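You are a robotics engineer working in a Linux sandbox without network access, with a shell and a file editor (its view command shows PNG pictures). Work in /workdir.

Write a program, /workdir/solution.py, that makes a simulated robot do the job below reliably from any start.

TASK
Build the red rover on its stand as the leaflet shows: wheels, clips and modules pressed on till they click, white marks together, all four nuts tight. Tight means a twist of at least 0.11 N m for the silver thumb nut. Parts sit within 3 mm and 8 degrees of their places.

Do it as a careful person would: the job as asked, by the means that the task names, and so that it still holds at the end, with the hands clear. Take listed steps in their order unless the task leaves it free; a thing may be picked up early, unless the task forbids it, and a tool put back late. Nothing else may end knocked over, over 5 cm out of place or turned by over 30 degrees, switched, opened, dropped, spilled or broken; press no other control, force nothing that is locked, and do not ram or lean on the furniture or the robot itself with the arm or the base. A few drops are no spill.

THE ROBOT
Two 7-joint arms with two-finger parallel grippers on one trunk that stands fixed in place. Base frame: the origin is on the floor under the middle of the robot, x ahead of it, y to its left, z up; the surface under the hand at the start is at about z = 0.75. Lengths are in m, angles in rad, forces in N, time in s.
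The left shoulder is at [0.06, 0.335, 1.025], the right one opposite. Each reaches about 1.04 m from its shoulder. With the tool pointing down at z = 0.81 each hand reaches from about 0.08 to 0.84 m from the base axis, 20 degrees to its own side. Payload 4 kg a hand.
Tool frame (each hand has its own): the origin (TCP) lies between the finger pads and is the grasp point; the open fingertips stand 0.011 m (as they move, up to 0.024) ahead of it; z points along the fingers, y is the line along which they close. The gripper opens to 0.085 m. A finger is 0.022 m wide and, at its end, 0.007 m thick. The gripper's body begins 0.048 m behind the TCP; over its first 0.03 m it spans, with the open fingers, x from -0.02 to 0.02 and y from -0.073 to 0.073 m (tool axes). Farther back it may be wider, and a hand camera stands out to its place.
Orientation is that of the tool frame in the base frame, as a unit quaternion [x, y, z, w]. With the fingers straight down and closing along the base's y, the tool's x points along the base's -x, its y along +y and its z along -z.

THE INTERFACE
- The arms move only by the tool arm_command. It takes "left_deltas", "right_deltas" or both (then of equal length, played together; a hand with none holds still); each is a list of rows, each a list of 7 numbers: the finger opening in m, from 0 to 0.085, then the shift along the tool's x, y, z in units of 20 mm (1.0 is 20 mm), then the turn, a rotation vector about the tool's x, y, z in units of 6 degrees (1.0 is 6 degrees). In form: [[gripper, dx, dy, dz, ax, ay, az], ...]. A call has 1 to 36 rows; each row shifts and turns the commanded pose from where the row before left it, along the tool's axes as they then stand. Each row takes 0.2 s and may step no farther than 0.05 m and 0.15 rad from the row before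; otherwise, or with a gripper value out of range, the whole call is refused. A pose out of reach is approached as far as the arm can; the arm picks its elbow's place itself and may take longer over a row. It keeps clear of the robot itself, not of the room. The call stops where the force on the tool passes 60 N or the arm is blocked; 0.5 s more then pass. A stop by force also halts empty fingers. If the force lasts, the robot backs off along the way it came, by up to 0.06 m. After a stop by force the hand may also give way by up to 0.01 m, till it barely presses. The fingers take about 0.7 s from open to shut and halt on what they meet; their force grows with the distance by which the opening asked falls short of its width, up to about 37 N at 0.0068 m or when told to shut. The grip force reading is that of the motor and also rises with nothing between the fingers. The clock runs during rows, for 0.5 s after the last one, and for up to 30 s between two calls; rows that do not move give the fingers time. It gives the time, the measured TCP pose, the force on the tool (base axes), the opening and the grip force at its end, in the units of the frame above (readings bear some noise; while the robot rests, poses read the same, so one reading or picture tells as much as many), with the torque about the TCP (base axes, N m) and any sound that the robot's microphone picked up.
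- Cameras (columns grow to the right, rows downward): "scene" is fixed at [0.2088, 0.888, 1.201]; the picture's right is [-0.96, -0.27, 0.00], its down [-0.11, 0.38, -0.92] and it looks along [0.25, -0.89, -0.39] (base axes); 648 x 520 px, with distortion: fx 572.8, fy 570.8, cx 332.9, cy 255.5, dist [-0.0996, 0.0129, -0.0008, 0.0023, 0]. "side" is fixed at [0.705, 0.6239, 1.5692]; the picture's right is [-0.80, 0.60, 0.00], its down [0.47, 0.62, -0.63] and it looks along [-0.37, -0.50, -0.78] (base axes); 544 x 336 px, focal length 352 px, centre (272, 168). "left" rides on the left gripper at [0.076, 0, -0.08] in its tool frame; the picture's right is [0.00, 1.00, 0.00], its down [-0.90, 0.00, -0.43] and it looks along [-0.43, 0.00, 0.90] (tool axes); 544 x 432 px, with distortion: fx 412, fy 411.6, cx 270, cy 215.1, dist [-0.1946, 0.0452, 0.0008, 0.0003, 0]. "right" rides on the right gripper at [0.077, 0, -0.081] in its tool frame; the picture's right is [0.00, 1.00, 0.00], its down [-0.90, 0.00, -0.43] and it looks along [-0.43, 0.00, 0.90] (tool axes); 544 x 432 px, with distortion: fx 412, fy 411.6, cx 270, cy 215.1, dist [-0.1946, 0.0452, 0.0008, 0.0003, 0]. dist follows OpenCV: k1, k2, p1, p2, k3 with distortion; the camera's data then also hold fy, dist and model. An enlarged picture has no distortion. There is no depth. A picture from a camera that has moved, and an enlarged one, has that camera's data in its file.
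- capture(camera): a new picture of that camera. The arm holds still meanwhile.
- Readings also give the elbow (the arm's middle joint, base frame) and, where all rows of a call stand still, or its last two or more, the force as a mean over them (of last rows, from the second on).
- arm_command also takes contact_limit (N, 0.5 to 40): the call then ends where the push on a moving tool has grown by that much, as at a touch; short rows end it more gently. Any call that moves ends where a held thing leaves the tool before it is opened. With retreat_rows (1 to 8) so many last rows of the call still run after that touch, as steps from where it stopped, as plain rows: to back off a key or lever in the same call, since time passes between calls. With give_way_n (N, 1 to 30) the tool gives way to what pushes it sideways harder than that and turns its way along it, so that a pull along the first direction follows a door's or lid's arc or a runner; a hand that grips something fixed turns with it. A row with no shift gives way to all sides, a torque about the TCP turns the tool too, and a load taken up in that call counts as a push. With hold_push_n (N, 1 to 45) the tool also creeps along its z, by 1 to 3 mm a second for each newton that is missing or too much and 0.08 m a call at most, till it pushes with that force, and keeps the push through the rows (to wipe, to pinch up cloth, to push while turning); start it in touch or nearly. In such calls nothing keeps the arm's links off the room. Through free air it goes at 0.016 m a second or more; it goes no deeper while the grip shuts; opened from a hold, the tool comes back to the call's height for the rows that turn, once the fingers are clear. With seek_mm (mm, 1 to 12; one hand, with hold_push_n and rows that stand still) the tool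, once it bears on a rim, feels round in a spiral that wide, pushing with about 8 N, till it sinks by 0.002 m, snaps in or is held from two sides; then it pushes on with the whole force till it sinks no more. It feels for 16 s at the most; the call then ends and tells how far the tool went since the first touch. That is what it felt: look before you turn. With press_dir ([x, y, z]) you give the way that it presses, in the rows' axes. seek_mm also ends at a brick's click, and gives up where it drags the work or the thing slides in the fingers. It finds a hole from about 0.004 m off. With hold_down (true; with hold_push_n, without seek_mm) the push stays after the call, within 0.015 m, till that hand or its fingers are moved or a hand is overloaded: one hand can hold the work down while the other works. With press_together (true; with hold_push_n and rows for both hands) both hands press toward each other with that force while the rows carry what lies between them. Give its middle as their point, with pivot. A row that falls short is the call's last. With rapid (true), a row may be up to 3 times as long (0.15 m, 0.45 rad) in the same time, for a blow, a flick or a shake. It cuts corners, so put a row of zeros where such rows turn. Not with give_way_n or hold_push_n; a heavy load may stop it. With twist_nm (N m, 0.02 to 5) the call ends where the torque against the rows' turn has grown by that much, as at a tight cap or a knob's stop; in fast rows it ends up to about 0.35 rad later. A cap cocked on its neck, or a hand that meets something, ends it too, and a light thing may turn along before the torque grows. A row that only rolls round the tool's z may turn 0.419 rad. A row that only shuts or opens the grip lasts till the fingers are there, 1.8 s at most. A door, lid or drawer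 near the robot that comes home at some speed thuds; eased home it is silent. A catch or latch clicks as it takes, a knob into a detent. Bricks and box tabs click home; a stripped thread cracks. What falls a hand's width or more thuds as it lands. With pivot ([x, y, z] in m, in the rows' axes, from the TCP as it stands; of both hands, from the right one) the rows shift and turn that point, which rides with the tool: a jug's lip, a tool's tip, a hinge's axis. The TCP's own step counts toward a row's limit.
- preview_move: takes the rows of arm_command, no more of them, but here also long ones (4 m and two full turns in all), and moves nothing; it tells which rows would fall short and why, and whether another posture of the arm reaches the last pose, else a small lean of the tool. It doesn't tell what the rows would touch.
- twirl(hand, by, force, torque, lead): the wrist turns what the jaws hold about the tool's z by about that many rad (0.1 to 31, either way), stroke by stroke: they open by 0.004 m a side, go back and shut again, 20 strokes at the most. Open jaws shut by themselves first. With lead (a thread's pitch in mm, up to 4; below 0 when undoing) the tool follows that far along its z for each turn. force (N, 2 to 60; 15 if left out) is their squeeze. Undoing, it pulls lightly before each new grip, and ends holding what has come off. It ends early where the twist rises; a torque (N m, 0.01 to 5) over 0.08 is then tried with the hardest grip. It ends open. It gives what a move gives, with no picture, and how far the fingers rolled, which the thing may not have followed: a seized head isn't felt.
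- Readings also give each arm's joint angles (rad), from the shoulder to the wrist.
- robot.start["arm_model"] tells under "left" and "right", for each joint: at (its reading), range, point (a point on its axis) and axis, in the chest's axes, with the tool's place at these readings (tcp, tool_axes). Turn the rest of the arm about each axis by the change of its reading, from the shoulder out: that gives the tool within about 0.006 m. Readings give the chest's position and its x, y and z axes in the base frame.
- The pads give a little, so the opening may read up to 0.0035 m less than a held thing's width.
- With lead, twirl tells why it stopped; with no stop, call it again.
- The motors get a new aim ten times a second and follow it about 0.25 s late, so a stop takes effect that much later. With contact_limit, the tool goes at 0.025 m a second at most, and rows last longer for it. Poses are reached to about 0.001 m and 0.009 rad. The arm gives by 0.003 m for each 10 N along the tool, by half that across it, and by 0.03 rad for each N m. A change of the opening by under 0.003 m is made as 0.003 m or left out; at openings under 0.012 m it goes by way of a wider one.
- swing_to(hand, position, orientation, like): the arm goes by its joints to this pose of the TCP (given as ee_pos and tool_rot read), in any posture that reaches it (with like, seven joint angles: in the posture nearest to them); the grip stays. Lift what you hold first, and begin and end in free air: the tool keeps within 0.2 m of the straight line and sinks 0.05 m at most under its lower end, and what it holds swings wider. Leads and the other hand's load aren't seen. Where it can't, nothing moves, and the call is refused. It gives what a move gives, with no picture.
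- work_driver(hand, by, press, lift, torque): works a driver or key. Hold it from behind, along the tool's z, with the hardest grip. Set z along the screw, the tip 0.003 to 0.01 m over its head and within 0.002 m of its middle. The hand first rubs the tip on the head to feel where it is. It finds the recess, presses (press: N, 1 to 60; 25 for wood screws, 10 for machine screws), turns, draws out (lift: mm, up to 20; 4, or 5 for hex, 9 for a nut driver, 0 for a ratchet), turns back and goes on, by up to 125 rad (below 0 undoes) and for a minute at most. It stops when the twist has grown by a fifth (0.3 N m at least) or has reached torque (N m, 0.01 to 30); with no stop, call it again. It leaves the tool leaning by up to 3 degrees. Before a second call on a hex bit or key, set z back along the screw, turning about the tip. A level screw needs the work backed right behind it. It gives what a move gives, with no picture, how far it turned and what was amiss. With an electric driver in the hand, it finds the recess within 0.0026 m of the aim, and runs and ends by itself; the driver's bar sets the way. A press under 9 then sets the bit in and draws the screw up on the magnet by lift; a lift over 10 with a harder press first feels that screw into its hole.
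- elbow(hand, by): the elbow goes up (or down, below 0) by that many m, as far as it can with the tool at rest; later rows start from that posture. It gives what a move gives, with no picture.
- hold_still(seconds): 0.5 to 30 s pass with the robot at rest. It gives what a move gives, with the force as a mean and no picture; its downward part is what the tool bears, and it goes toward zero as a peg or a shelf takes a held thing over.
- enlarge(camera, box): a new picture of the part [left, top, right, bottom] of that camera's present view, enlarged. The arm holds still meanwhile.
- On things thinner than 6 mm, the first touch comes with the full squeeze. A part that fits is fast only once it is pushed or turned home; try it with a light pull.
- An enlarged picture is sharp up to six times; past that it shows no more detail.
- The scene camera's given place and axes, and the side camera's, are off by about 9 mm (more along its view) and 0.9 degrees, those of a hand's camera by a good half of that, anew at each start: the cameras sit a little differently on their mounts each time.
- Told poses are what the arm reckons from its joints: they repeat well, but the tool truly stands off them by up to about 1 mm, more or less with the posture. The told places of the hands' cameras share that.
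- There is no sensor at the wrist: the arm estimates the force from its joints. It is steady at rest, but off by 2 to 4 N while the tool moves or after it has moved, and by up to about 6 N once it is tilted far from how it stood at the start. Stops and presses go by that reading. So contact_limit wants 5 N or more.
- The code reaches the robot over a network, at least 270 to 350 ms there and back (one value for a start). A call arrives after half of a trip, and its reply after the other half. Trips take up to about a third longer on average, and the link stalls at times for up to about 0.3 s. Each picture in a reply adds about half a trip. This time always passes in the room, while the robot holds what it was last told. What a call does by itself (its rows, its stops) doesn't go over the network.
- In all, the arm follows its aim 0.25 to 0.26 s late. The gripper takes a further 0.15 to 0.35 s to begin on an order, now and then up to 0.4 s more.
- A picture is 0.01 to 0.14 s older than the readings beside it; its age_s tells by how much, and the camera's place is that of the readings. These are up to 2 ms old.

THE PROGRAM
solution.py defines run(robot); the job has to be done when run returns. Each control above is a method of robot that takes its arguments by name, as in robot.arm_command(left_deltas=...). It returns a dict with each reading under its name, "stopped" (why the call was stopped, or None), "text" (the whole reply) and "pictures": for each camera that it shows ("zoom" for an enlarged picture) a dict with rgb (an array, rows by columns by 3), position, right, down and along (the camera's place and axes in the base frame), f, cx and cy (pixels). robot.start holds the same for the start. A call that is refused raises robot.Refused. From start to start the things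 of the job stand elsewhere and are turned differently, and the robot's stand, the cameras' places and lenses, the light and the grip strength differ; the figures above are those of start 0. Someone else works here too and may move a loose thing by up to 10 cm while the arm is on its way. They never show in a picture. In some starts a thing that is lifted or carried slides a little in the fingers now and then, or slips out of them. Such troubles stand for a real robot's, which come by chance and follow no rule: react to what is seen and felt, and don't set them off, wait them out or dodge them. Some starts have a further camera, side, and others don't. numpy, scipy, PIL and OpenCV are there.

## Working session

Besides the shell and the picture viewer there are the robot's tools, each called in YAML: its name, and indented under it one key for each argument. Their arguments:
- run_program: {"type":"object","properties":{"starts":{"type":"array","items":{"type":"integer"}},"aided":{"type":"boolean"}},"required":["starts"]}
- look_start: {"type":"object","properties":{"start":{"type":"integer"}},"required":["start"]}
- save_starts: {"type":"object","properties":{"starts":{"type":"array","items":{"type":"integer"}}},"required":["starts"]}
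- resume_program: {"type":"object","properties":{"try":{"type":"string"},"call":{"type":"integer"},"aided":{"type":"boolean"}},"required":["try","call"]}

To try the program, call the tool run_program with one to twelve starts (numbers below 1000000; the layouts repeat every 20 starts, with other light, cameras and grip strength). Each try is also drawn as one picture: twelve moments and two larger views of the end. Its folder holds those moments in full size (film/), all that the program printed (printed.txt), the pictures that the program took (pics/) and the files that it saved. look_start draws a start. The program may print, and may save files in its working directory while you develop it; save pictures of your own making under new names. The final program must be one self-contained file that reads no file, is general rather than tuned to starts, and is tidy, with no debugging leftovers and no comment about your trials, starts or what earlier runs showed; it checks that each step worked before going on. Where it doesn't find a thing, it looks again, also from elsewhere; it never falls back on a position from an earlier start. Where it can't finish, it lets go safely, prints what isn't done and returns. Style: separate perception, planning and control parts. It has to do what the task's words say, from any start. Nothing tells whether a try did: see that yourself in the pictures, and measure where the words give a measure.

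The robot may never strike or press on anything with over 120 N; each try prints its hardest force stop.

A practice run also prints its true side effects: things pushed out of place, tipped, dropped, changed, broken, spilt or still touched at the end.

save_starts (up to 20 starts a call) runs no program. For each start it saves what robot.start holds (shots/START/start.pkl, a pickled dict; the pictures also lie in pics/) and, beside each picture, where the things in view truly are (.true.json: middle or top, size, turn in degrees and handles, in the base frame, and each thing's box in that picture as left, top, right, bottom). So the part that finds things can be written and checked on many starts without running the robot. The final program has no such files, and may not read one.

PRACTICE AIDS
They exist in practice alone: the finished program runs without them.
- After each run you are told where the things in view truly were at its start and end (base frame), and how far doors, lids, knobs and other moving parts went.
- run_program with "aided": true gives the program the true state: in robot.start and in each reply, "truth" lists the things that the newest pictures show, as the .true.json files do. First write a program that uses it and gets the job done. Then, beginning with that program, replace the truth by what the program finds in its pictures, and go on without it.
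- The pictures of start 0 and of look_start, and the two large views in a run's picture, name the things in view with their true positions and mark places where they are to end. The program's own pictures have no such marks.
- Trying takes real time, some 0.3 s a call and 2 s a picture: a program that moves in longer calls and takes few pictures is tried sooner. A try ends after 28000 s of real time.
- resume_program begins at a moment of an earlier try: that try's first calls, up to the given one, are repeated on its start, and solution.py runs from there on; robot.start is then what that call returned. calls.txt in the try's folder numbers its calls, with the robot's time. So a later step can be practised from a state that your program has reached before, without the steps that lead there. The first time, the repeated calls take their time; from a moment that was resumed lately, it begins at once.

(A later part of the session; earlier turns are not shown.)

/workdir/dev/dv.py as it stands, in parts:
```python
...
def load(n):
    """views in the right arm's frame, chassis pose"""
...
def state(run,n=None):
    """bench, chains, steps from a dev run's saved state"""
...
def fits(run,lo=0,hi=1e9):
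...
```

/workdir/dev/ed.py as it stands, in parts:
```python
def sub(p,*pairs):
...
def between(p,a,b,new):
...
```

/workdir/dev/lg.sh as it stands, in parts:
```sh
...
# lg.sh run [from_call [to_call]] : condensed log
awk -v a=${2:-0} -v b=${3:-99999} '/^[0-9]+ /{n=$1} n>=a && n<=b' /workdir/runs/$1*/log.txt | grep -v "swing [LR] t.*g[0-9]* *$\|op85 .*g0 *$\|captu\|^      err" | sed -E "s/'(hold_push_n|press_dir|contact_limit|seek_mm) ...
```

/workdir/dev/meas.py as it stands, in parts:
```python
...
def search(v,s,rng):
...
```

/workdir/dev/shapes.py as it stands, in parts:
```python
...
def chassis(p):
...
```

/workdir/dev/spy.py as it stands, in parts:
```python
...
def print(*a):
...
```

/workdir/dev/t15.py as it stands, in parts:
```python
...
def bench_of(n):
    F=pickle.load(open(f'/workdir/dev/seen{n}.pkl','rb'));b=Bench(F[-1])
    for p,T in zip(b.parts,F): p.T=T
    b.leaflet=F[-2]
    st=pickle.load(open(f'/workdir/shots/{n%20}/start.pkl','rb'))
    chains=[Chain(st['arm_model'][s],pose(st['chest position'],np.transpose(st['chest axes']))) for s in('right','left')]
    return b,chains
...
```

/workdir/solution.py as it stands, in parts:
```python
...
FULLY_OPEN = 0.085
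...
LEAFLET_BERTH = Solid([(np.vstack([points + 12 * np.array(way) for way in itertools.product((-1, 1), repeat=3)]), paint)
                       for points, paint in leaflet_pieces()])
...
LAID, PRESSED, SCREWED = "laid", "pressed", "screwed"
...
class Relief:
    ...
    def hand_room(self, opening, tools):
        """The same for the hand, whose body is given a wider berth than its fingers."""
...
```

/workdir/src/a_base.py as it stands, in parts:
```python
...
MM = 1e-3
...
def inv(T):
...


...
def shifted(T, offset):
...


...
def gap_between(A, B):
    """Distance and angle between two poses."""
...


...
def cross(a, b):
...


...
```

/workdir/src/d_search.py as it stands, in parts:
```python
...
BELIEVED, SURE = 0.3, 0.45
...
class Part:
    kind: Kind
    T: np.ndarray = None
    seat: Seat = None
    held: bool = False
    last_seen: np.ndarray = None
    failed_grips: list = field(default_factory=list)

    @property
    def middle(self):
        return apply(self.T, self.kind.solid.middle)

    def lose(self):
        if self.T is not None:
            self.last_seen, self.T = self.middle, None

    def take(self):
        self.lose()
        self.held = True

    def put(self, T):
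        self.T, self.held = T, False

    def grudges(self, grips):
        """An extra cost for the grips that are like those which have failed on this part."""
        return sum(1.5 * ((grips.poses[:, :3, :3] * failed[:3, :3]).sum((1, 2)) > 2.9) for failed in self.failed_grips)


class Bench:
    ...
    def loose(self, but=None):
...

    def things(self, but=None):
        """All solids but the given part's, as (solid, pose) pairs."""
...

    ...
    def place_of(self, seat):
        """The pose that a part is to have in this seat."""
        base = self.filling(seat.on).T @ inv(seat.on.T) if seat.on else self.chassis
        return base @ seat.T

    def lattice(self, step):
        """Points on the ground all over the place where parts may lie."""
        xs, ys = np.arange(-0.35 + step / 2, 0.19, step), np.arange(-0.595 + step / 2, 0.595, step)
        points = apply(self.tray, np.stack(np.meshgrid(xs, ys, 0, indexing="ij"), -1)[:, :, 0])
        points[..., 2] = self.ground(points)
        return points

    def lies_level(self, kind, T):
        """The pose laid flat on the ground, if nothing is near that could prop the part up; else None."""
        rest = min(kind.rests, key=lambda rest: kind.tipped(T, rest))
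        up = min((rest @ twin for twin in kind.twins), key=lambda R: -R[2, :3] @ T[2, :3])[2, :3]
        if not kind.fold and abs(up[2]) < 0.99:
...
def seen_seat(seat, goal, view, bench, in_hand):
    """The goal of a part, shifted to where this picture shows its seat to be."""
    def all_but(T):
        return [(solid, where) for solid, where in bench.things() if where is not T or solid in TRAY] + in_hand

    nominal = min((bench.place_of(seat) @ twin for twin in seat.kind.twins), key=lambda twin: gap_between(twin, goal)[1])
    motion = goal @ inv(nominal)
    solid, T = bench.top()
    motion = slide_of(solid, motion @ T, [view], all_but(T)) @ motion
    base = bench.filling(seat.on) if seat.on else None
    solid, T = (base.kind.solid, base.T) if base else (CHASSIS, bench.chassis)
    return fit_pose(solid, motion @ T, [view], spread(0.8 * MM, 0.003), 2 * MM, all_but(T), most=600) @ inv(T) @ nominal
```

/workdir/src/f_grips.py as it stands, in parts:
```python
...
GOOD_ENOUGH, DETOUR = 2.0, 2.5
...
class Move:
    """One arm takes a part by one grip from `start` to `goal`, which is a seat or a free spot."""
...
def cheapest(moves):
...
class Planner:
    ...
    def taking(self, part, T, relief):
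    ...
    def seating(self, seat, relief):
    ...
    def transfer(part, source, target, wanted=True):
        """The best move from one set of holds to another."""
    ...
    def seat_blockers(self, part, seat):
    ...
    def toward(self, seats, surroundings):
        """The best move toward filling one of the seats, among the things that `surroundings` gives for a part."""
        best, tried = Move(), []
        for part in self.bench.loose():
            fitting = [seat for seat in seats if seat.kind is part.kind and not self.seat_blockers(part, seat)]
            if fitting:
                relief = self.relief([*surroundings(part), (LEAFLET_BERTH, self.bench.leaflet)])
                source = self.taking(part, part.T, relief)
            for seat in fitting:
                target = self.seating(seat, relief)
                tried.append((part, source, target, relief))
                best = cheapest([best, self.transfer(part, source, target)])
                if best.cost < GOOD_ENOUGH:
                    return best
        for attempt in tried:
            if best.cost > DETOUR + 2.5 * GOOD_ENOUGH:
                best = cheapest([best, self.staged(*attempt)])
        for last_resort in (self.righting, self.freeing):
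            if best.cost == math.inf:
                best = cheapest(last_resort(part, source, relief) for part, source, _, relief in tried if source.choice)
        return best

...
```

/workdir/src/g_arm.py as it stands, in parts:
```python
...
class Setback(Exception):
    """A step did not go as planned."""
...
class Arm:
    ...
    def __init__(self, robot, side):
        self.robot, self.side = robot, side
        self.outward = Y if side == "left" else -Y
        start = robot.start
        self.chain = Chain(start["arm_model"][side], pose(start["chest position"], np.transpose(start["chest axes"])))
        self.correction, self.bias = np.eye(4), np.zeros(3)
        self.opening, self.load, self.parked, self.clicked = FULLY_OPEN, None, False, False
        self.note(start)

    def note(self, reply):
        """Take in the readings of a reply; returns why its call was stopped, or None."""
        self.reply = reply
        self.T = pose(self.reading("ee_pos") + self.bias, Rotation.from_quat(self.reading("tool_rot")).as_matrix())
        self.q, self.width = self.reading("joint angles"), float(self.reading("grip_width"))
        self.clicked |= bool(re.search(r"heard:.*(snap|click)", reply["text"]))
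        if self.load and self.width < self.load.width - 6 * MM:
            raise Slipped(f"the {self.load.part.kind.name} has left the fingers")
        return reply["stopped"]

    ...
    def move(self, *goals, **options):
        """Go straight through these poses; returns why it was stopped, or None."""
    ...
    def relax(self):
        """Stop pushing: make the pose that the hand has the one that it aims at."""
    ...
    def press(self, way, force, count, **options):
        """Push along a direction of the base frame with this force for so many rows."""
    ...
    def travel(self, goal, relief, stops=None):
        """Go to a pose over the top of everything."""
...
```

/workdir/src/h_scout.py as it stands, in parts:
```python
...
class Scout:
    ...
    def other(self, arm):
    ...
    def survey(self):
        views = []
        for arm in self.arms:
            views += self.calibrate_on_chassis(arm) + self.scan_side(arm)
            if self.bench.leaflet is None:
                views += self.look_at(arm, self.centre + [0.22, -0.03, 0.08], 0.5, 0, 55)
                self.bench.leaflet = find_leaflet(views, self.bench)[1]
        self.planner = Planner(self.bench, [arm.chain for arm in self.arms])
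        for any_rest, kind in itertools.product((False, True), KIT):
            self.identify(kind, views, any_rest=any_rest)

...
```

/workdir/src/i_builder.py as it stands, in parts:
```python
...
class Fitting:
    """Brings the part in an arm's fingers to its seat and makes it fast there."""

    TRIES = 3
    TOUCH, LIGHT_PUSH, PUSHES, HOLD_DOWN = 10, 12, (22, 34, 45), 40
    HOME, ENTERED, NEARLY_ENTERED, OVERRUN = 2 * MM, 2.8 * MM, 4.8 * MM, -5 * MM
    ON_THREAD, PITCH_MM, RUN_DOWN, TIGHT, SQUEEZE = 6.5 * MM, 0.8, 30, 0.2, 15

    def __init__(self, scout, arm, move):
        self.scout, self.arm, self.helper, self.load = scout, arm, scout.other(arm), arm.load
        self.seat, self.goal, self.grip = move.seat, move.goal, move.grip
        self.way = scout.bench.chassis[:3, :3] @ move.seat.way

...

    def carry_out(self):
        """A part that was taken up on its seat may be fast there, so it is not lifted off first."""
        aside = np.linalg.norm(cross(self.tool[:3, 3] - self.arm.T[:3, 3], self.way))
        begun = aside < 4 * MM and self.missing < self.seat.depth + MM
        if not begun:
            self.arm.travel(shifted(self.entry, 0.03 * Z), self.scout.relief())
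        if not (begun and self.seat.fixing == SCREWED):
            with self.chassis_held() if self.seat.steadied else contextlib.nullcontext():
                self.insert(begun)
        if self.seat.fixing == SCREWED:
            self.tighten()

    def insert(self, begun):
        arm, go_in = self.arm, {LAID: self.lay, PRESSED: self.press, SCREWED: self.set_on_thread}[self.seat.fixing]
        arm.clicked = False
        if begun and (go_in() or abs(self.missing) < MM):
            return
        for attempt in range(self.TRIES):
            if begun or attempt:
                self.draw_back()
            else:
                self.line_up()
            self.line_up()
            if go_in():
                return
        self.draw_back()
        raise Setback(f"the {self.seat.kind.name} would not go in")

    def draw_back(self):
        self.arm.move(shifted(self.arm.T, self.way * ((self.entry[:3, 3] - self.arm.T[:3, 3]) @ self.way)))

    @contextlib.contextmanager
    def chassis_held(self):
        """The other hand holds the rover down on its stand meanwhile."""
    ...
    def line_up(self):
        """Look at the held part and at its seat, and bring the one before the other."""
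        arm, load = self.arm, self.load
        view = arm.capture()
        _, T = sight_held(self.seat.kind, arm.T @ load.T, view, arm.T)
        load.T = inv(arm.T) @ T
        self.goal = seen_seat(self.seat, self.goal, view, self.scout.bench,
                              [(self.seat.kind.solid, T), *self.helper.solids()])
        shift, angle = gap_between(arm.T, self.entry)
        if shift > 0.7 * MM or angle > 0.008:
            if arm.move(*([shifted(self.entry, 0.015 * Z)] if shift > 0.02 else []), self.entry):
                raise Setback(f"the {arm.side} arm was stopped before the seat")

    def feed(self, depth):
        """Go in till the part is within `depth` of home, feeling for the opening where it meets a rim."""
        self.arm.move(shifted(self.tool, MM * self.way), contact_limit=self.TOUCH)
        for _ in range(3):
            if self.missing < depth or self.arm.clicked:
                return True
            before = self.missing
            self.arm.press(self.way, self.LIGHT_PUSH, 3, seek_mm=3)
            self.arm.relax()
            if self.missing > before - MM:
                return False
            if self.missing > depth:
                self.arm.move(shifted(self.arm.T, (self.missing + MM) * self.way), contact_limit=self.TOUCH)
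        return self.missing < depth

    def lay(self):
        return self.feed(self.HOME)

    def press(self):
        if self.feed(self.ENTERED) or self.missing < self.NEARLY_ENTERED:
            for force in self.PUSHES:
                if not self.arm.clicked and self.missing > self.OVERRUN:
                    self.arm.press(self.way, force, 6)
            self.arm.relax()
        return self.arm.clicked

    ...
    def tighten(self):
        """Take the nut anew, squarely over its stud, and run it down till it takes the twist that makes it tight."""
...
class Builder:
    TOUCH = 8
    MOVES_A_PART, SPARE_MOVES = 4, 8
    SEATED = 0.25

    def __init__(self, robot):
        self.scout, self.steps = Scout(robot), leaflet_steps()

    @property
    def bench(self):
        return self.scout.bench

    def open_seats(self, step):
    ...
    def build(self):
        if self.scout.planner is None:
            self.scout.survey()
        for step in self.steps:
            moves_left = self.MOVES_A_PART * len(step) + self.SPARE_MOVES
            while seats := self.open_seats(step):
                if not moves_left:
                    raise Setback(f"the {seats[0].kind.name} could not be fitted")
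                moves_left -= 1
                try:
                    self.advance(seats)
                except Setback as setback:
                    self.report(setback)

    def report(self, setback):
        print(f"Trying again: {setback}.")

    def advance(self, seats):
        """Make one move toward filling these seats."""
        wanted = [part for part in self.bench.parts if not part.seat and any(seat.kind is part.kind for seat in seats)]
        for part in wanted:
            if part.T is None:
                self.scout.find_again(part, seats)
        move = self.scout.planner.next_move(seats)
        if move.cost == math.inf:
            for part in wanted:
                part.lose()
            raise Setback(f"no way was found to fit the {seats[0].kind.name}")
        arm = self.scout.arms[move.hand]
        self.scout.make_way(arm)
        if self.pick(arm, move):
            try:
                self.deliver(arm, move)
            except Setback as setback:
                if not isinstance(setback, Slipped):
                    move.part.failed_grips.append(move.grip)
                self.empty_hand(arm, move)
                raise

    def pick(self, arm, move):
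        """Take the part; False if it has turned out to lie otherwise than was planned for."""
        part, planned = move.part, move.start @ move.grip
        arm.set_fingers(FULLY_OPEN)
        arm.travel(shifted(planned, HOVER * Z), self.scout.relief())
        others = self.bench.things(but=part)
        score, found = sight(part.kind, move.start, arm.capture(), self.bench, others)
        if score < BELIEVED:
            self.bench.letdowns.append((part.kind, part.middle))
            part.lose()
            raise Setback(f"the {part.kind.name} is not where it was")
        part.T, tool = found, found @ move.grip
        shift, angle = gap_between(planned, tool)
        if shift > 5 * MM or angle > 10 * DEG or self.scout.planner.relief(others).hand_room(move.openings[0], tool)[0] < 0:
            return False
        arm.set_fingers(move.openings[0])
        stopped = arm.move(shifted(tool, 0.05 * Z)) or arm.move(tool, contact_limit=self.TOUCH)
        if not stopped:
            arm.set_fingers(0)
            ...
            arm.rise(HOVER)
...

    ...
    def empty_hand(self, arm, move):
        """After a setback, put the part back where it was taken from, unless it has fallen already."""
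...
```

```bash
cd /workdir; sed -n '57,88p;140,213p;347,396p' runs/021_start18/log.txt | grep -v "swing [LR] t.*g[0-9]* *$" | sed -E "s/'(hold_push_n|press_dir|contact_limit|seek_mm)'/\1/g; s/arm_c //; s/ +/ /g" | cut -c1-260
```

```text
=== motor seat [-33.5 46. 11.2] R cost 6.1 w65 open[77. 73.] 45^>45v from [612.9 111.1 758.5] to [ 493.2 -176.3 791.2] (3s)
70 captu R pic22 
 sight motor 0.60 [-0.4 -0.1 0.6 1.4 7.4 1.8]
71 R x1 op77 d[0. 0. 0.] t282 p[596.7 111.4 855.2] F[ 1.5 0.4 -2. ] w77.2 g0 
72 R x1 op77 d[-17.6 0. 17.5] t288 p[598. 111.2 829.7] F[ 0.8 0.8 -1.2] w77.2 g0 
73 R x2 op77 d[-35.6 -0.1 34.2] t297 p[596.7 111.5 780.6] F[ 1.7 1. -1.7] w77.2 g0 {contact_limit: 8.0} 
 err [-0.2 0.2 0.2 -3.3 3.4 -2.4]
74 R x1 op0 d[0. 0. 0.] t303 p[596.6 111.4 780.6] F[ 2.3 1.2 -1.7] w64.8 g48 
75 R x4 op0 d[ 98.7 0.5 -99.3] t307 p[595.5 111.1 921.1] F[ 1.9 0.7 -1.8] w64.8 g49 
78 R x2 op0 d[50.9 0.4 50.1] t316 p[ 493.1 -197.7 849. ] F[-0.9 -1.7 0.3] w64.8 g49 
80 captu R pic23 
 held motor 0.60 tool axes [-0. -0.1 0.1 4.3 -8.5 -4.1]
 seat [-0.2 2.1 0.2 0.7 -0.4 0.7]
81 R x2 op0 d[19.4 -0.1 22.2] t320 p[ 493. -196.2 820. ] F[-2. -0.7 1.1] w64.8 g49 
83 captu R pic24 
 held motor 0.55 tool axes [-0. 0. 0.1 1.5 -0.5 -1.1]
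 seat [ 0. -0. 0.4 -0.5 0.1 0.8]
84 R x1 op0 d[-0.3 -0.2 0.1] t323 p[ 493. -195.9 820.3] F[-0.8 0.4 0.8] w64.8 g49 
85 R x1 op0 d[ 9.3 -0.2 9.7] t324 p[ 493.8 -195.7 813.8] F[-0.4 -0.1 0.3] w64.8 g49 {contact_limit: 10.0} stopped in row 1: TOUCH 
 err [ 0.7 -0. 6.9 0.4 -0.1 6.8]
86 R x3 op0 d[0. 0. 0.] t336 p[ 492.4 -201. 807.5] F[-0.8 -0.9 1.6] w64.8 g49 {hold_push_n: 12.0, press_dir: [0.7, -0.01, 0.71], seek_mm: 3.0} stopped in row 3: it sank and bears again, or is held from two sides the right tool went since the first touch: [-0.0
 FIT motor True missing -0.4 off [-0.7 -5.2 -0.4]
88 R x1 op73 d[0. 0. 0.] t339 p[ 492.4 -200.9 807.6] F[-1.2 -0.7 1.4] w73.5 g0 
89 R x2 op73 d[-53.8 0.5 -52.2] t340 p[ 492.8 -200.8 882.8] F[-1.2 0.2 0.6] w73.5 g0 
90 R x1 op85 d[0. 0. 0.] t342 p[ 492.9 -200.8 883.2] F[-1.4 -0.5 0.1] w85.3 g0 
92 captu R pic25 
 inspect motor 0.55 [-0.7 0.4 0.7 9.5 -4.9 -3.8]
=== clip seat [-36. -46. 0.] R cost 2.9 w12 open[24. 20.] 8^>15^ from [602.6 -50.9 751.2] to [495.6 -84.3 780. ] (1s)
137 captu R pic32 
 sight clip 0.38 [ -0.1 -0.7 0. 12.3 -7.1 -113.7]
138 R x1 op24 d[0. 0. 0.] t437 p[600. -54.5 875.4] F[-0.1 0.2 0.7] w23.5 g0 
139 R x1 op24 d[-4.3 2.9 24.5] t438 p[599.1 -55.9 851.1] F[-0.3 0.5 0.7] w23.5 g0 
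140 R x2 op24 d[-6.8 3.7 50.1] t441 p[599.1 -56.7 799.5] F[-0.2 -1.3 0.7] w23.5 g0 {contact_limit: 8.0} 
 err [ 0.1 -0.8 -0.9 1.9 -1.7 -2.7]
141 R x1 op0 d[0. 0. 0.] t442 p[598.9 -56.5 800. ] F[ 0. -1.1 0.8] w12.0 g49 
142 R x3 op0 d[ 13.3 -7.9 -98.8] t445 p[598.6 -56. 898. ] F[-0.7 0.1 -0.2] w12.0 g49 
 err [-0.3 0.5 -2. -0.1 -0.1 2. ]
145 R x1 op0 d[-4. 0.3 15.3] t454 p[495.5 -73.7 884. ] F[ 0.9 -0.3 0.1] w12.0 g49 
147 captu R pic33 
 held clip 0.61 tool axes [ -7.5 0.1 -0.8 3.4 -227.6 -0.7]
 seat [-0.6 -0.1 0.1 -0.4 0.7 -0.8]
148 R x3 op0 d[-15.3 0.1 27. ] t458 p[495.3 -70.2 853.7] F[0.9 0.4 0.5] w12.0 g49 
150 captu R pic34 
 held clip 0.67 tool axes [ 0. 0. -0. 1.8 0.4 -2. ]
 seat [-0.2 -0. -0. -1.1 1.2 -0.1]
151 R x1 op0 d[-13. -0.4 24.2] t462 p[495.3 -69.6 848.4] F[0.5 1.4 0.6] w12.0 g49 {contact_limit: 10.0} stopped in row 1: TOUCH 
 err [-0. 0.6 22.1 0.9 -0.5 4.6]
152 R x3 op0 d[0. 0. 0.] t480 p[494.9 -68.5 845.7] F[0.5 0.3 8.3] w12.0 g48 {hold_push_n: 12.0, press_dir: [-0.47, -0.0, 0.88], seek_mm: 3.0} the right tool went since the first touch: [-0.0003, 0.0007, -0.0027]
154 R x1 op0 d[-9.3 0.1 17.3] t482 p[495. -68.4 846. ] F[0.8 0.5 0.4] w12.0 g49 {contact_limit: 10.0} stopped in row 1: TOUCH 
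 err [-0.1 0.2 19.7 0. 0. 0. ]
155 R x3 op0 d[0. 0. 0.] t495 p[499.4 -69.2 830.4] F[0.2 0.5 0.9] w12.0 g49 {hold_push_n: 12.0, press_dir: [-0.47, 0.01, 0.88], seek_mm: 3.0} stopped in row 3: it sank and bears again, or is held from two sides the right tool went since the first touch: [0.004
157 R x1 op0 d[-2. 0. 3.7] t497 p[499.4 -68.9 830.4] F[-1.4 0.1 6.9] w12.0 g48 {contact_limit: 10.0} 
 err [ 0.1 -0. 4.1 -2.7 -2.7 0.7]
158 R x3 op0 d[0. 0. 0.] t514 p[494.8 -69.9 827.4] F[-1.3 -5.8 9.3] w12.0 g49 {hold_push_n: 12.0, press_dir: [-0.49, 0.01, 0.87], seek_mm: 3.0} the right tool went since the first touch: [-0.0043, -0.0011, -0.0033]
160 R x6 op0 d[0. 0. 0.] t517 p[495.1 -69.5 827.2] F[-4.1 -2.5 22.3] w12.0 g50 {hold_push_n: 22.0, press_dir: [-0.48, 0.01, 0.88]} 
161 R x6 op0 d[0. 0. 0.] t519 p[495.4 -69.2 827.1] F[-7. -4. 33.6] w12.0 g49 {hold_push_n: 34.0, press_dir: [-0.49, 0.01, 0.87]} 
162 R x6 op0 d[0. 0. 0.] t521 p[495.5 -68.9 827. ] F[-9.6 -5.4 44.5] w12.0 g49 {hold_push_n: 45.0, press_dir: [-0.49, 0.01, 0.87]} 
 FIT clip False missing -0.0 off [ 0.1 1.3 -0. ]
164 R x1 op0 d[ 13.1 -0.3 -23. ] t524 p[495.3 -68.8 853.2] F[ 0.6 1.3 -1.1] w12.0 g48 
166 captu R pic35 
 held clip 0.63 tool axes [ 0.1 -0.1 -0. -1.6 -3.2 -3.5]
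 seat [ 1.2 -0.2 -0.2 -1.2 -0.5 -1.5]
167 R x1 op0 d[ 1.6 -0.6 1. ] t527 p[496.3 -69.8 853.4] F[ 0.9 1.6 -1.3] w12.0 g49 
168 R x1 op0 d[-12.8 0. 24.2] t529 p[496.5 -69.8 827.7] F[0.2 1.6 2.5] w12.0 g49 {contact_limit: 10.0} 
 err [ 0.2 0.4 1.7 1.3 5. -0.9]
169 R x6 op0 d[0. 0. 0.] t531 p[496.4 -69.7 827.4] F[-4.3 0. 22.6] w12.0 g49 {hold_push_n: 22.0, press_dir: [-0.48, -0.01, 0.88]} 
170 R x6 op0 d[0. 0. 0.] t533 p[496.5 -69.5 827.3] F[-6.7 -1.3 33.6] w12.0 g49 {hold_push_n: 34.0, press_dir: [-0.48, -0.0, 0.88]} 
171 R x6 op0 d[0. 0. 0.] t535 p[496.4 -69.7 826.9] F[-9.3 -2.3 44.5] w12.0 g49 {hold_push_n: 45.0, press_dir: [-0.48, -0.0, 0.88]} 
 FIT clip False missing 0.3 off [-0.1 0.4 0.3]
173 R x1 op0 d[ 12.6 0. -22.8] t537 p[496.4 -69.7 853.2] F[ 0.3 0.9 -1.4] w12.0 g50 
175 captu R pic36 
 held clip 0.63 tool axes [ 0. 0. -0.1 0.4 0.2 -0.5]
 seat [ 0. -0.1 0. -1.1 1.1 -1. ]
176 R x1 op0 d[0.7 0. 0.3] t540 p[496.2 -70.3 853.5] F[ 0.4 0.6 -1. ] w12.0 g49 
177 R x1 op0 d[-13.1 -0.4 24.3] t542 p[496.2 -69.4 827.3] F[0.4 0. 4.7] w12.0 g49 {contact_limit: 10.0} 
 err [-0.2 0.9 1.4 -6.5 -5.4 -1.2]
178 R x6 op0 d[0. 0. 0.] t544 p[496.4 -69.1 827.1] F[-4.8 -2. 22.5] w12.0 g49 {hold_push_n: 22.0, press_dir: [-0.48, 0.0, 0.88]} 
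179 R x6 op0 d[0. 0. 0.] t546 p[496.4 -69. 827. ] F[-6.8 -1.7 33.4] w12.0 g49 {hold_push_n: 34.0, press_dir: [-0.49, 0.0, 0.87]} 
180 R x6 op0 d[0. 0. 0.] t549 p[496.4 -69.2 826.9] F[-7.9 -3.3 45.5] w12.0 g49 {hold_push_n: 45.0, press_dir: [-0.49, 0.0, 0.87]} 
 FIT clip False missing 0.4 off [-0.2 1.1 0.4]
182 R x1 op0 d[ 12.8 -0.2 -22.6] t551 p[496.1 -68.6 852.5] F[ 1.5 0. -1.2] w12.0 g50 
184 R x3 op0 d[ 42.7 -0.4 -75.8] t554 p[497. -68.8 941. ] F[ 0.7 0. -0.9] w12.0 g49 
186 R x3 op0 d[-36.6 8. 93.6] t562 p[594.2 -55.8 838.6] F[ 0.3 -0.9 -0.7] w12.0 g49 
188 captu R pic37 
 held clip 0.62 tool axes [-0.1 0. -0.2 0.7 3.6 -0.3]
189 R x1 op0 d[-5.9 1.9 18.1] t566 p[595.7 -56.6 820.1] F[ 0.6 -0.1 0. ] w12.0 g49 
190 R x1 op0 d[-7.7 1.1 19.3] t567 p[594.4 -57. 799.2] F[ 0.7 -0.7 0.8] w12.0 g49 {contact_limit: 8.0} 
 err [-0.8 -0.8 -0.1 3.1 4.5 0.6]
191 R x1 op24 d[0. 0. 0.] t569 p[594.5 -56.1 798.8] F[ 0.3 0. -0.3] w24.0 g0 
192 R x2 op24 d[ 25.9 -5.8 -70.1] t570 p[594.4 -56.1 874.7] F[-0.2 0.1 0.1] w24.0 g0 
## Trying again: the clip would not go in.
=== wheel seat [-55. 66. 11.2] R cost 1.7 w56 open[68.2 64.2] 45v>45^ from [ 389.4 -280.4 754.5] to [ 514.7 -196.3 791.1] (0s)
302 R x1 op85 d[0. 0. 0.] t816 p[404.5 177.1 860.9] F[-0.4 -0.2 -0.4] w85.3 g0 
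303 R x1 op85 d[ 5.8 0.1 -24.4] t817 p[404.5 177.8 886.5] F[-0.4 0.1 0.2] w85.3 g0 
305 R x1 op85 d[20.3 -0.1 20.3] t823 p[ 398.7 -284.6 857.3] F[-2.4 -0.8 0.9] w85.3 g0 
307 captu R pic53 
 sight wheel 0.78 [ 1.5 0.3 0.1 0.1 0.1 29.4]
308 R x1 op68 d[0. 0. 0.] t827 p[ 398.8 -284.7 857.3] F[-1.6 0.7 1.1] w68.0 g0 
309 R x1 op68 d[19. -0.8 18. ] t828 p[ 399.4 -283.7 830.9] F[-2.1 0.8 0.2] w68.0 g0 
310 R x2 op68 d[35.7 0.3 34.8] t831 p[ 399.3 -284.5 781.6] F[-2.3 0.2 2. ] w68.0 g0 {contact_limit: 8.0} 
 err [-0.5 -0.2 0.5 -1.7 2. -1. ]
311 R x1 op0 d[0. 0. 0.] t833 p[ 399.5 -284.9 781.9] F[-2.7 -0.1 1.4] w55.5 g48 
312 R x2 op0 d[-53. -0.4 -53. ] t835 p[ 399.4 -284.8 856.7] F[-1.4 -0.9 0.2] w55.5 g48 
314 R x1 op0 d[-18. 0.1 18.8] t845 p[ 515.5 -237. 830.5] F[-1.8 0.4 1.1] w55.5 g48 
 holder z [ 0. -2.6 -9.7] x [10. -0. 0.] gap 60
315 L x1 op0 d[0. 0. 0.] t848 p[ 300.4 550.1 1100.2] F[-0.3 -1.4 -0.6] w0.0 g40 
317 L x2 op0 d[ 0.5 -15.7 57.9] t854 p[ 512.4 -124.1 819.3] F[-1.1 -1.7 0.6] w0.0 g39 
318 L x1 op0 d[-0.2 -4.9 18.1] t855 p[ 512.4 -124.1 805.1] F[-2.2 0.3 7.1] w0.0 g39 {contact_limit: 10.0} 
 err [ 0.2 -0. 4.5 -3. -5.2 6.7]
319 L x8 op0 d[0. 0. 0.] t858 p[ 512.9 -125.3 804.9] F[-12.3 16.3 36.7] w0.0 g40 {hold_push_n: 40.0, press_dir: [-0.01, 0.07, 1.0], 'hold_down': 1.0} 
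321 captu R pic54 
 held wheel 0.65 tool axes [-0.2 0.1 -0.1 -3. -0.5 2.7]
 seat [ 1.2 0.3 0.1 -0. 0.4 -1.3]
322 R x2 op0 d[-22.2 1.7 21.2] t861 p[ 515.6 -237.6 801.1] F[-1.3 -0.2 1.4] w55.5 g49 
324 captu R pic55 
 held wheel 0.60 tool axes [-0. 0.1 0. -0.5 -0.7 0.2]
 seat [-0.1 -0.3 0.1 -0. 0.4 -1.7]
325 R x1 op0 d[10.6 0.2 11.1] t865 p[ 515.6 -230.7 801.3] F[-1.4 -0.1 1.6] w55.5 g48 {contact_limit: 10.0} stopped in row 1: TOUCH 
 err [-0.2 -8.3 0.2 1.4 2.1 5.6]
326 R x3 op0 d[0. 0. 0.] t883 p[ 515.1 -224.7 807.4] F[ 8.6 -7.8 0.6] w55.5 g48 {hold_push_n: 12.0, press_dir: [0.71, 0.01, 0.71], seek_mm: 3.0} the right tool went since the first touch: [-0.0016, 0.0, 0.0057] / heard: pop
328 R x6 op0 d[0. 0. 0.] t886 p[ 516.9 -221.5 811.1] F[ -2.2 -20.5 7.3] w55.5 g49 {hold_push_n: 22.0, press_dir: [0.73, -0.01, 0.69]} heard: snap
 FIT wheel True missing -1.5 off [ 0. 1.5 10.5]
331 L x2 op0 d[ 0.4 19.5 -72.4] t890 p[ 513.2 -125.1 880. ] F[-0.5 -2.6 -0.8] w0.0 g39 
333 R x1 op64 d[0. 0. 0.] t896 p[ 516.9 -221.6 811.5] F[-0.7 -0.4 1.4] w64.5 g0 
334 R x2 op64 d[ 51. -3.4 -54.9] t897 p[ 517. -221.4 887.2] F[-1.7 -0.5 -0.1] w64.5 g0 
335 R x1 op85 d[0. 0. 0.] t899 p[ 516.7 -221.8 887.1] F[-1.8 -0.6 -0.2] w85.3 g0 
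337 captu R pic56 
 inspect wheel 0.17 [ 0.7 -0.4 0. 7.8 0.6 5.6]
340 captu R pic57 
343 captu R pic58 
 inspect wheel 0.13 [-0.6 -0.5 -0.2 -1.2 -0.1 1.5]
## The wheel is fast, but the pictures do not show it well.
```

```bash
cd /workdir; cat dev/ed.py | head -30; sed -n 1,60p src/a_base.py
```

```text
def sub(p,*pairs):
    p='/workdir/'+(p if '/' in p else 'src/'+p);t=open(p).read()
    for a,b in pairs:
        assert t.count(a)==1,(p,a,t.count(a))
        t=t.replace(a,b)
    open(p,'w').write(t)
def between(p,a,b,new):
    p='/workdir/'+(p if '/' in p else 'src/'+p);t=open(p).read();assert t.count(a)==1,(a,t.count(a));i=t.index(a);j=t.index(b,i+1) if b else len(t)
    open(p,'w').write(t[:i]+new+t[j:])
import contextlib
import functools
import itertools
import math
import re
from dataclasses import dataclass, field

import cv2
import numpy as np
from scipy.spatial import ConvexHull
from scipy.spatial.transform import Rotation

MM = 1e-3
DEG = math.pi / 180
X, Y, Z = np.eye(3)


# ======================================================================================
# Geometry: rigid transforms and solids made of convex pieces
# ======================================================================================

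def unit(v):
    v = np.asarray(v, float)
    return v / np.linalg.norm(v)


def rot(vector):
    """Rotation matrix of a rotation vector."""
    return cv2.Rodrigues(np.asarray(vector, float))[0]


def rotvec(matrix):
    return Rotation.from_matrix(matrix[:3, :3]).as_rotvec()


def pose(position=(0, 0, 0), rotation=None):
    T = np.eye(4)
    T[:3, 3] = position
    if rotation is not None:
        T[:3, :3] = rotation
    return T


def turn(vector):
    return pose(rotation=rot(vector))


def inv(T):
    return pose(-T[:3, :3].T @ T[:3, 3], T[:3, :3].T)


def apply(T, points):
    return np.asarray(points) @ T[:3, :3].T + T[:3, 3]


def shifted(T, offset):
    return pose(T[:3, 3] + offset, T[:3, :3])


def nudged(T, twist):
```

```bash
cd /workdir/dev; cat > /tmp/e.py <<'EOF'
import sys; sys.path.insert(0,'/workdir/dev')
from ed import *
sub('a_base.py',("import contextlib\n","import collections\nimport contextlib\n"))
sub('d_search.py',
("    held: bool = False\n","    held: bool = False\n    sought: bool = False\n"),
('''        return base @ seat.T

''','''        return base @ seat.T

    def nearest_place(self, seat, T):
        """Of the part's like turns in this seat, the one that is nearest to T."""
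        return min(self.place_of(seat) @ seat.kind.twins, key=lambda place: gap_between(place, T)[1])

    def has_entered(self, seat, T):
        """Whether a part at T stands in this seat, if only some of the way."""
        place, way = self.nearest_place(seat, T), self.chassis[:3, :3] @ seat.way
        rest = place[:3, 3] - T[:3, 3]
        return np.linalg.norm(cross(rest, way)) < 4 * MM and rest @ way < seat.depth + MM and gap_between(place, T)[1] < 0.35

'''),
("    nominal = min((bench.place_of(seat) @ twin for twin in seat.kind.twins), key=lambda twin: gap_between(twin, goal)[1])\n","    nominal = bench.nearest_place(seat, goal)\n"))
between('f_grips.py','''        best, tried = Move(), []
''','''        for attempt in tried:''','''        best, tried = Move(), []
        for part in self.bench.loose():
            entered = [seat for seat in seats if seat.kind is part.kind and self.bench.has_entered(seat, part.T)]
            fitting = entered or [seat for seat in seats if seat.kind is part.kind and not self.seat_blockers(part, seat)]
            if fitting:
                relief = self.relief([*surroundings(part), (LEAFLET_BERTH, self.bench.leaflet)])
                source = self.taking(part, part.T, relief)
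            for seat in fitting:
                target = self.seating(seat, relief)
                tried += [] if entered else [(part, source, target, relief)]
                best = cheapest([best, self.transfer(part, source, target)])
                if best.cost < GOOD_ENOUGH:
                    return best
''')
sub('g_arm.py',
("        self.opening, self.load, self.parked, self.clicked = FULLY_OPEN, None, False, False\n",
 "        self.opening, self.load, self.parked = FULLY_OPEN, None, False\n        self.clicked = self.popped = False\n"),
('''reply["text"]))
        if self.load''','''reply["text"]))
        self.popped |= bool(re.search(r"heard:.*pop", reply["text"]))
        if self.load'''))
sub('h_scout.py',("        views = []\n        if part.last_seen","        views, part.sought = [], True\n        if part.last_seen"))
between('i_builder.py','    TRIES = 3\n','    @property\n    def tool','''    TRIES = 4
    TOUCH, LIGHT_PUSH, PUSHES, HOLD_DOWN = 10, 12, (22, 34, 45), 40
    HOME, ENTERED, NEARLY_ENTERED, OVERRUN, RIM = 2 * MM, 2.8 * MM, 4.8 * MM, -5 * MM, 2.5 * MM
    ON_THREAD, PITCH_MM, RUN_DOWN, TIGHT, SQUEEZE = 6.5 * MM, 0.8, 30, 0.2, 15

    def __init__(self, scout, arm, move):
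        self.scout, self.arm, self.helper, self.load = scout, arm, scout.other(arm), arm.load
        self.seat, self.grip, self.feeling = move.seat, move.grip, False
        self.way = scout.bench.chassis[:3, :3] @ move.seat.way
        self.begun = scout.bench.has_entered(move.seat, move.start)
        self.goal = scout.bench.nearest_place(move.seat, move.start) if self.begun else move.goal

''')
between('i_builder.py','    def carry_out(self):','    def draw_back','''    def carry_out(self):
        """A part that was taken up in its seat may be fast there, so it is not lifted off first."""
        if not self.begun:
            self.arm.travel(shifted(self.entry, 0.03 * Z), self.scout.relief())
        if not (self.begun and self.seat.fixing == SCREWED):
            with self.chassis_held() if self.seat.steadied else contextlib.nullcontext():
                self.insert()
        if self.seat.fixing == SCREWED:
            self.tighten()

    def insert(self):
        """The first try goes by sight alone; the later ones also feel for the opening."""
        arm, go_in = self.arm, {LAID: self.lay, PRESSED: self.press, SCREWED: self.set_on_thread}[self.seat.fixing]
        arm.clicked = False
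        if self.begun and (go_in() or abs(self.missing) < MM):
            return
        for attempt in range(self.TRIES):
            if self.begun or attempt:
                self.draw_back()
            else:
                self.line_up()
            self.line_up()
            self.feeling = attempt > 0
            if go_in():
                return
            if arm.popped:
                break
        self.draw_back()
        raise Setback(f"the {self.seat.kind.name} would not go in")

''')
sub('i_builder.py',('''        shift, angle = gap_between(arm.T, self.entry)
''','''        if self.scout.relief().hand_room(load.width, shifted(self.tool, 0.5 * MM * Z))[0] < 0:
            raise Setback(f"the {self.seat.kind.name} sits askew in the fingers")
        shift, angle = gap_between(arm.T, self.entry)
'''))
between('i_builder.py','    def feed(self, depth):','    def lay(self)','''    def within(self, depth):
        return self.missing < depth or self.arm.clicked

    def slide_in(self, depth):
        """Go on, with a light push where the part catches, till it is within `depth` of home or goes no farther."""
        arm, before = self.arm, math.inf
        while not (self.within(depth) or arm.popped) and self.missing < before - 2 * MM:
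            before = self.missing
            arm.move(shifted(arm.T, (self.missing + MM) * self.way), contact_limit=self.TOUCH)
            if not self.within(depth):
                arm.press(self.way, self.LIGHT_PUSH, 3)
                arm.relax()

    def feed(self, depth):
        """Slide the part in, feeling for the opening where it meets a rim.

        Feeling round with a wheel that is on its shaft already would lever the motor out.
        """
        self.slide_in(depth)
        for _ in range(2 * self.feeling):
            before = self.missing
            if self.within(depth) or self.arm.popped or (self.seat.sideways and before < self.seat.depth - self.RIM):
                break
            self.arm.press(self.way, self.LIGHT_PUSH, 3, seek_mm=3)
            self.arm.relax()
            if self.missing > before - MM:
                break
            self.slide_in(depth)
        return self.within(depth)

''')
sub('i_builder.py',("                if not self.arm.clicked and self.missing > self.OVERRUN:","                if not (self.within(self.OVERRUN) or self.arm.popped):"))
between('i_builder.py','''        for step in self.steps:
            moves_left''','    def report(self','''        moves = collections.Counter()
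        while step := next(filter(self.open_seats, self.steps), None):
            moves[step[0]] += 1
            if moves[step[0]] > self.MOVES_A_PART * len(step) + self.SPARE_MOVES:
                raise Setback(f"the {self.open_seats(step)[0].kind.name} could not be fitted")
            try:
                self.advance(self.open_seats(step))
            except Setback as setback:
                self.report(setback)

''')
sub('i_builder.py',('''        if self.pick(arm, move):
            try:
''','''        if self.pick(arm, move):
            arm.popped = False
            try:
'''),('''                self.empty_hand(arm, move)
                raise
''','''                self.empty_hand(arm, move)
                raise
            finally:
                if arm.popped:
                    self.doubt_nearest(move)

    def doubt_nearest(self, move):
        """Something has come loose near the move's goal: have the nearest part that had clicked pressed home again."""
        pressed = [part for part in self.bench.parts if part.seat and part.seat.fixing == PRESSED and part is not move.part]
        if pressed:
            min(pressed, key=lambda part: np.linalg.norm(part.middle - move.goal[:3, 3])).seat = None
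'''),
('''        if score < BELIEVED:
            self.bench.letdowns.append((part.kind, part.middle))
            part.lose()
''','''        if score < BELIEVED:
            self.bench.letdowns.append((part.kind, part.middle))
        if score < (BELIEVED if part.sought else self.CLEAR):
            part.lose()
'''),
("    SEATED = 0.25\n","    CLEAR, SEATED = 0.42, 0.25\n"))
sub('d_search.py',("        self.T, self.held = T, False\n","        self.T, self.held, self.sought = T, False, False\n"))
EOF
python3 /tmp/e.py && cd /workdir && python3 dev/build.py && python3 -m pyflakes solution.py 2>/dev/null; grep -n "def gap_between" -A5 src/a_base.py; cat dev/t15.py
```

```text
2442 lines
71:def gap_between(A, B):
72-    """Distance and angle between two poses."""
73-    twist = twist_between(A, B)
74-    return np.linalg.norm(twist[:3]), np.linalg.norm(twist[3:])
75-
76-
"""offline planning of the whole build on the detected poses"""
from dv import *
def bench_of(n):
    F=pickle.load(open(f'/workdir/dev/seen{n}.pkl','rb'));b=Bench(F[-1])
    for p,T in zip(b.parts,F): p.T=T
    b.leaflet=F[-2]
    st=pickle.load(open(f'/workdir/shots/{n%20}/start.pkl','rb'))
    chains=[Chain(st['arm_model'][s],pose(st['chest position'],np.transpose(st['chest axes']))) for s in('right','left')]
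    return b,chains
def tl(T): return '%.0f'%(math.acos(min(1,-T[2,2]))/DEG)+('^' if T[2,0]>.1 else 'v' if T[2,0]<-.1 else '')
def fill(b,P,step,out,brief=True):
    for k in range(12):
        seats=[s for s in step if not b.filling(s)]
        if not seats: return True
        t=time.time();m=P.next_move(seats)
        if m.cost==math.inf:
            out.append('FAIL '+seats[0].kind.name)
            p=next(p for p in b.loose() if p.kind is seats[0].kind);p.T,p.seat=b.place_of(seats[0]),seats[0];continue
        if not brief or m.cost>4.5 or not m.seat: out.append(f"{m.part.kind.name[:5]}{'' if m.seat else '*'} {'RL'[m.hand]} {m.cost:.1f} w{m.width/MM:.0f} {tl(m.start@m.grip)}>{tl(m.goal@m.grip)}"+(f" ({time.time()-t:.0f}s)" if time.time()-t>8 else ''))
        m.part.T,m.part.seat=(b.place_of(m.seat) if m.seat else m.goal),m.seat
    out.append('LOOP')
if __name__=='__main__':
  for n in map(int,sys.argv[1:]):
    b,chains=bench_of(n);P=Planner(b,chains);out=[];t0=time.time()
    for step in leaflet_steps(): fill(b,P,step,out)
    print(n,'%.0fs'%(time.time()-t0),' | '.join(out),flush=True)
  import resource;print('peak',resource.getrusage(resource.RUSAGE_SELF).ru_maxrss/1e3)
```

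```bash
cd /workdir/dev; cat dv.py | head -70; sed -n 1,25p fv.py
```

```text
import sys,pickle,time,glob,json;sys.path[:0]=['/workdir']
import importlib
from solution import *
from PIL import Image,ImageDraw
np.set_printoptions(precision=3,suppress=True,linewidth=200)
def overlay(view,items,box=None,k=3,col=[(255,0,255),(0,255,255),(255,255,0),(0,255,0)],label=None):
    """items: (solid,T); box in px"""
    im=Image.fromarray(view.rgb)
    if box is None: box=(0,0,*view.size)
    box=[int(b) for b in box]
    im=im.crop(box);im=im.resize((int(im.width*k),int(im.height*k)),Image.BICUBIC);d=ImageDraw.Draw(im)
    for i,(s,T) in enumerate(items):
        o=outline_of(s,T,view,most=600)
        for p in (view.project(apply(T,o.points))-box[:2]+.5)*k: d.ellipse([p[0]-.8,p[1]-.8,p[0]+.8,p[1]+.8],fill=col[i%len(col)])
    if label: d.text((3,3),label,fill=(255,0,255))
    return im
def around(view,solid,T,pad=.012):
    c=apply(T,solid.middle);p=view.project(c);r=(solid.radius+pad)*view.scale(c);return (p[0]-r,p[1]-r,p[0]+r,p[1]+r)
def tile(ims,cols,out='/workdir/view/a.png',size=None):
    if size: ims=[i.resize((size,int(size*i.height/i.width)),Image.LANCZOS) for i in ims]
    w=max(i.width for i in ims);h=max(i.height for i in ims);M=Image.new('RGB',(w*min(cols,len(ims)),h*((len(ims)+cols-1)//cols)))
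    for k,i in enumerate(ims): M.paste(i,((k%cols)*w,(k//cols)*h))
    M.save(out)
def load(n):
    """views in the right arm's frame, chassis pose"""
    d=pickle.load(open('/workdir/dev/data.pkl','rb'))[n];D=pickle.load(open(d['file'],'rb'));C=d['cal']['right'][0];vs=[]
    for e in D['log']:
        T,c=d['cal'][e['hand']];b=C[:3,3]-T[:3,3]
        v=mkview(e,c,b);v.tag=e['tag'];v.hand=e['hand'];vs.append(v)
    return vs,C
def truth(n): return json.load(open(f'/workdir/shots/{n%20}/pics/000_scene.true.json'))['things']
def ortho(vs,C,level,xr=(-260,260),yr=(-600,600),res=.8):
    xs,ys=np.arange(*xr,res)*MM,np.arange(*yr,res)*MM
    g=apply(C,np.stack([*np.meshgrid(xs,ys,indexing='ij'),np.full((len(xs),len(ys)),level)],-1));st=[]
    for v in vs:
        p=v.project(g).astype(np.float32);im=cv2.remap(v.rgb,p[...,0],p[...,1],cv2.INTER_LINEAR).astype(np.float32)
        ok=v.inside(p)&~((p[...,1]>270)&(np.abs(p[...,0]-272)>110));im[~ok]=np.nan;st.append(im)
    return np.array(st)
def mkview(e,c=None,b=0):
    R=(View(e['pic']).told@inv(CAMERA_IN_TOOL))[:3,:3];T=pose(e['T'][:3,3]+b,R)
    return View(e['pic'],apply(T,CAMERA_IN_TOOL[:3,3]),c,[(fingers(85),T)])
def state(run,n=None):
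    """bench, chains, steps from a dev run's saved state"""
    A=pickle.load(open(glob.glob(f'/workdir/runs/{run}*/states.pkl')[0],'rb'));S=A[max(A) if n is None else n]
    steps=leaflet_steps();seats=[s for st in steps for s in st];b=Bench(S['chassis']);b.tray,b.leaflet=S['tray'],S['leaflet']
    for p,d in zip(b.parts,S['parts']): p.__dict__.update(d,kind=p.kind,seat=None if d['seat'] is None else seats[d['seat']])
    st=S['start'];chains=[Chain(st['arm_model'][s],pose(st['chest position'],np.transpose(st['chest axes']))) for s in('right','left')]
    return b,chains,steps
KINDS={k.name:k for k in KIT}
def fits(run,lo=0,hi=1e9):
    out=[];rgb={};f=open(glob.glob(f'/workdir/runs/{run}*/fits.pkl')[0],'rb');raw=[]
    try:
        while 1:
            e=pickle.load(f);raw+=e if isinstance(e,list) else [e]
    except EOFError: pass
    for tag,n,d,items in raw:
        if not lo<=n<=hi: continue
        if d['rgb'] is None: d['rgb']=rgb[n]
        elif d['rgb'].ndim<3: d['rgb']=rgb[n]=cv2.imdecode(d['rgb'],1)
        v=View.__new__(View);v.__dict__.update(d);v.blockers=[(fingers(o),T) for o,T in d['blockers']]
        out.append((tag,n,v,[(KINDS[k],T) for k,T in items]))
    return out
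def survey(run):
    """survey views (corrected), and the first saved state"""
    d=glob.glob(f'/workdir/runs/{run}*')[0];A=pickle.load(open(d+'/states.pkl','rb'));S=A[min(A)]
    side={int(l.split()[0]):l.split()[2] for l in open(d+'/log.txt') if ' captu ' in l}
    views=[];count={'R':0,'L':0}
    for tag,n,v,_ in fits(run,0,min(A)):
        if tag!='pic': continue
        a=S['arms']['RL'.index(side[n])];count[side[n]]+=1
"""python3 fv.py run n1 n2 ... : overlays of the fits at these calls (raw | fitted)"""
from dv import *
F=fits(sys.argv[1]);ims=[];pad=float(os.environ.get('PAD',.015)) if (os:=__import__('os')) else 0
for n in map(int,sys.argv[2:]):
    E=[f for f in F if f[1]==n];f=next((f for f in E if f[3]),E[0]);v=f[2]
    if f[3]:
        k,T=f[3][-1];b=around(v,k.solid,T,pad);s=420/(b[2]-b[0])
        ims+=[overlay(v,[],b,s,label=f'{n} {f[0]}'),overlay(v,[(k.solid,T)],b,s)]
    else: ims.append(overlay(v,[],(56,0,488,432),420/432,label=f'{n}'))
tile(ims,int(os.environ.get('COLS',4)))
```

```bash
cd /workdir/dev; export OMP_NUM_THREADS=1; cat > t26.py <<'EOF'
"""hand room at home for the in-hand fits of a run"""
from dv import *
import re
for run in sys.argv[1:]:
    d=glob.glob(f'/workdir/runs/{run}*')[0];A=pickle.load(open(d+'/states.pkl','rb'));keys=sorted(A)
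    L=open(d+'/log.txt').read().split('\n');plan={};n=0
    for l in L:
        m=re.match(r'(\d+) ',l)
        if m: n=int(m[1])
        if l.startswith('==='): plan[n]=l
    for tag,n,v,items in fits(run):
        if tag!='held': continue
        k=max(k for k in keys if k<=n);l=plan[max(p for p in plan if p<=n)]
        if 'STAGE' in l: continue
        b,chains,steps=state(run,k);kind,T=items[-1];tool=v.blockers[0][1]
        at=np.array([float(x) for x in re.search(r'seat \[(.*?)\]',l)[1].split()]);w=float(re.search(r' w(\d+)',l)[1])*MM
        seat=min((s for st in steps for s in st if s.kind is kind),key=lambda s:np.linalg.norm(s.T[:3,3]/MM-at))
        if np.linalg.norm((b.place_of(seat)[:3,3]-T[:3,3])[:2])>.04: continue
        src=np.array([float(x) for x in re.search(r'from \[(.*?)\]',l)[1].split()])*MM
        p=min((p for p in b.loose() if p.kind is kind),key=lambda p:np.linalg.norm(p.middle-src))
        R=Planner(b,chains).relief(b.things(but=p));home=b.nearest_place(seat,T)@inv(T)@tool
        print(run,n,kind.name,[int(R.hand_room(w,shifted(home,z*MM*Z))[0]) for z in (0,.5,1,2)])
EOF
python3 t26.py 021_start18 020 017 2>&1 | awk '{printf "%s | ", $0} END {print ""}' | sed 's/021_start18//g' | fold -w 220
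```

```text
 80 motor [1, 2, 2, 2] |  83 motor [1, 2, 2, 2] |  124 motor [2, 2, 4, 4] |  127 motor [2, 2, 4, 4] |  147 clip [0, 0, 0, 1] |  150 clip [0, 0, 0, 1] |  166 clip [0, 0, 0, 1] |  175 clip [0, 0, 0, 1] |  210 clip [0, 1, 1
, 2] |  213 clip [0, 1, 1, 2] |  236 clip [1, 1, 1, 1] |  239 clip [1, 1, 1, 1] |  268 wheel [7, 7, 7, 7] |  271 wheel [7, 7, 7, 7] |  321 wheel [7, 7, 7, 7] |  324 wheel [7, 7, 7, 7] |  355 battery [7, 7, 7, 7] |  358 b
attery [7, 7, 7, 7] |  381 line sensor [1, 2, 2, 2] |  384 line sensor [1, 1, 2, 2] |  412 spacer [2, 2, 2, 2] |  415 spacer [2, 2, 2, 2] |  432 spacer [2, 2, 2, 2] |  435 spacer [2, 2, 2, 2] |  458 spacer [2, 2, 2, 2] |
  461 spacer [2, 2, 2, 2] |  486 spacer [2, 2, 2, 2] |  489 spacer [2, 2, 2, 2] |  511 deck [12, 12, 12, 12] |  514 deck [12, 12, 12, 12] |  536 nut [4, 4, 7, 7] |  539 nut [4, 4, 7, 7] |  570 nut [2, 2, 2, 2] |  573 nut
 [2, 2, 2, 2] |  610 nut [4, 4, 4, 4] |  613 nut [4, 4, 4, 4] |  666 nut [2, 2, 2, 2] |  669 nut [2, 2, 2, 2] |  698 beacon [4, 4, 4, 7] |  701 beacon [4, 4, 7, 7] | 020 530 nut [7, 7, 7, 7] | 020 533 nut [7, 7, 7, 7] | 
020 576 nut [7, 7, 7, 7] | 020 579 nut [7, 7, 7, 7] | 020 610 beacon [2, 4, 4, 4] | 020 613 beacon [2, 4, 4, 4] | 020 658 sonar [4, 4, 4, 4] | 020 661 sonar [4, 4, 4, 4] | 020 685 controller [2, 2, 2, 4] | 020 688 contro
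ller [1, 2, 2, 2] | 017 312 spacer [2, 2, 2, 2] | 017 315 spacer [2, 2, 2, 2] | 017 333 spacer [2, 2, 2, 2] | 017 336 spacer [2, 2, 2, 2] | 017 358 spacer [2, 2, 2, 2] | 017 361 spacer [2, 2, 2, 2] | 017 386 spacer [2, 2
, 2, 2] | 017 389 spacer [2, 2, 2, 2] | 017 411 deck [12, 12, 12, 12] | 017 414 deck [12, 12, 12, 12] | 017 433 nut [2, 2, 2, 2] | 017 436 nut [2, 2, 2, 2] | 017 456 nut [2, 2, 2, 2] | 017 459 nut [2, 2, 2, 2] | 017 479 
nut [7, 7, 7, 7] | 017 482 nut [7, 7, 7, 7] | 
```

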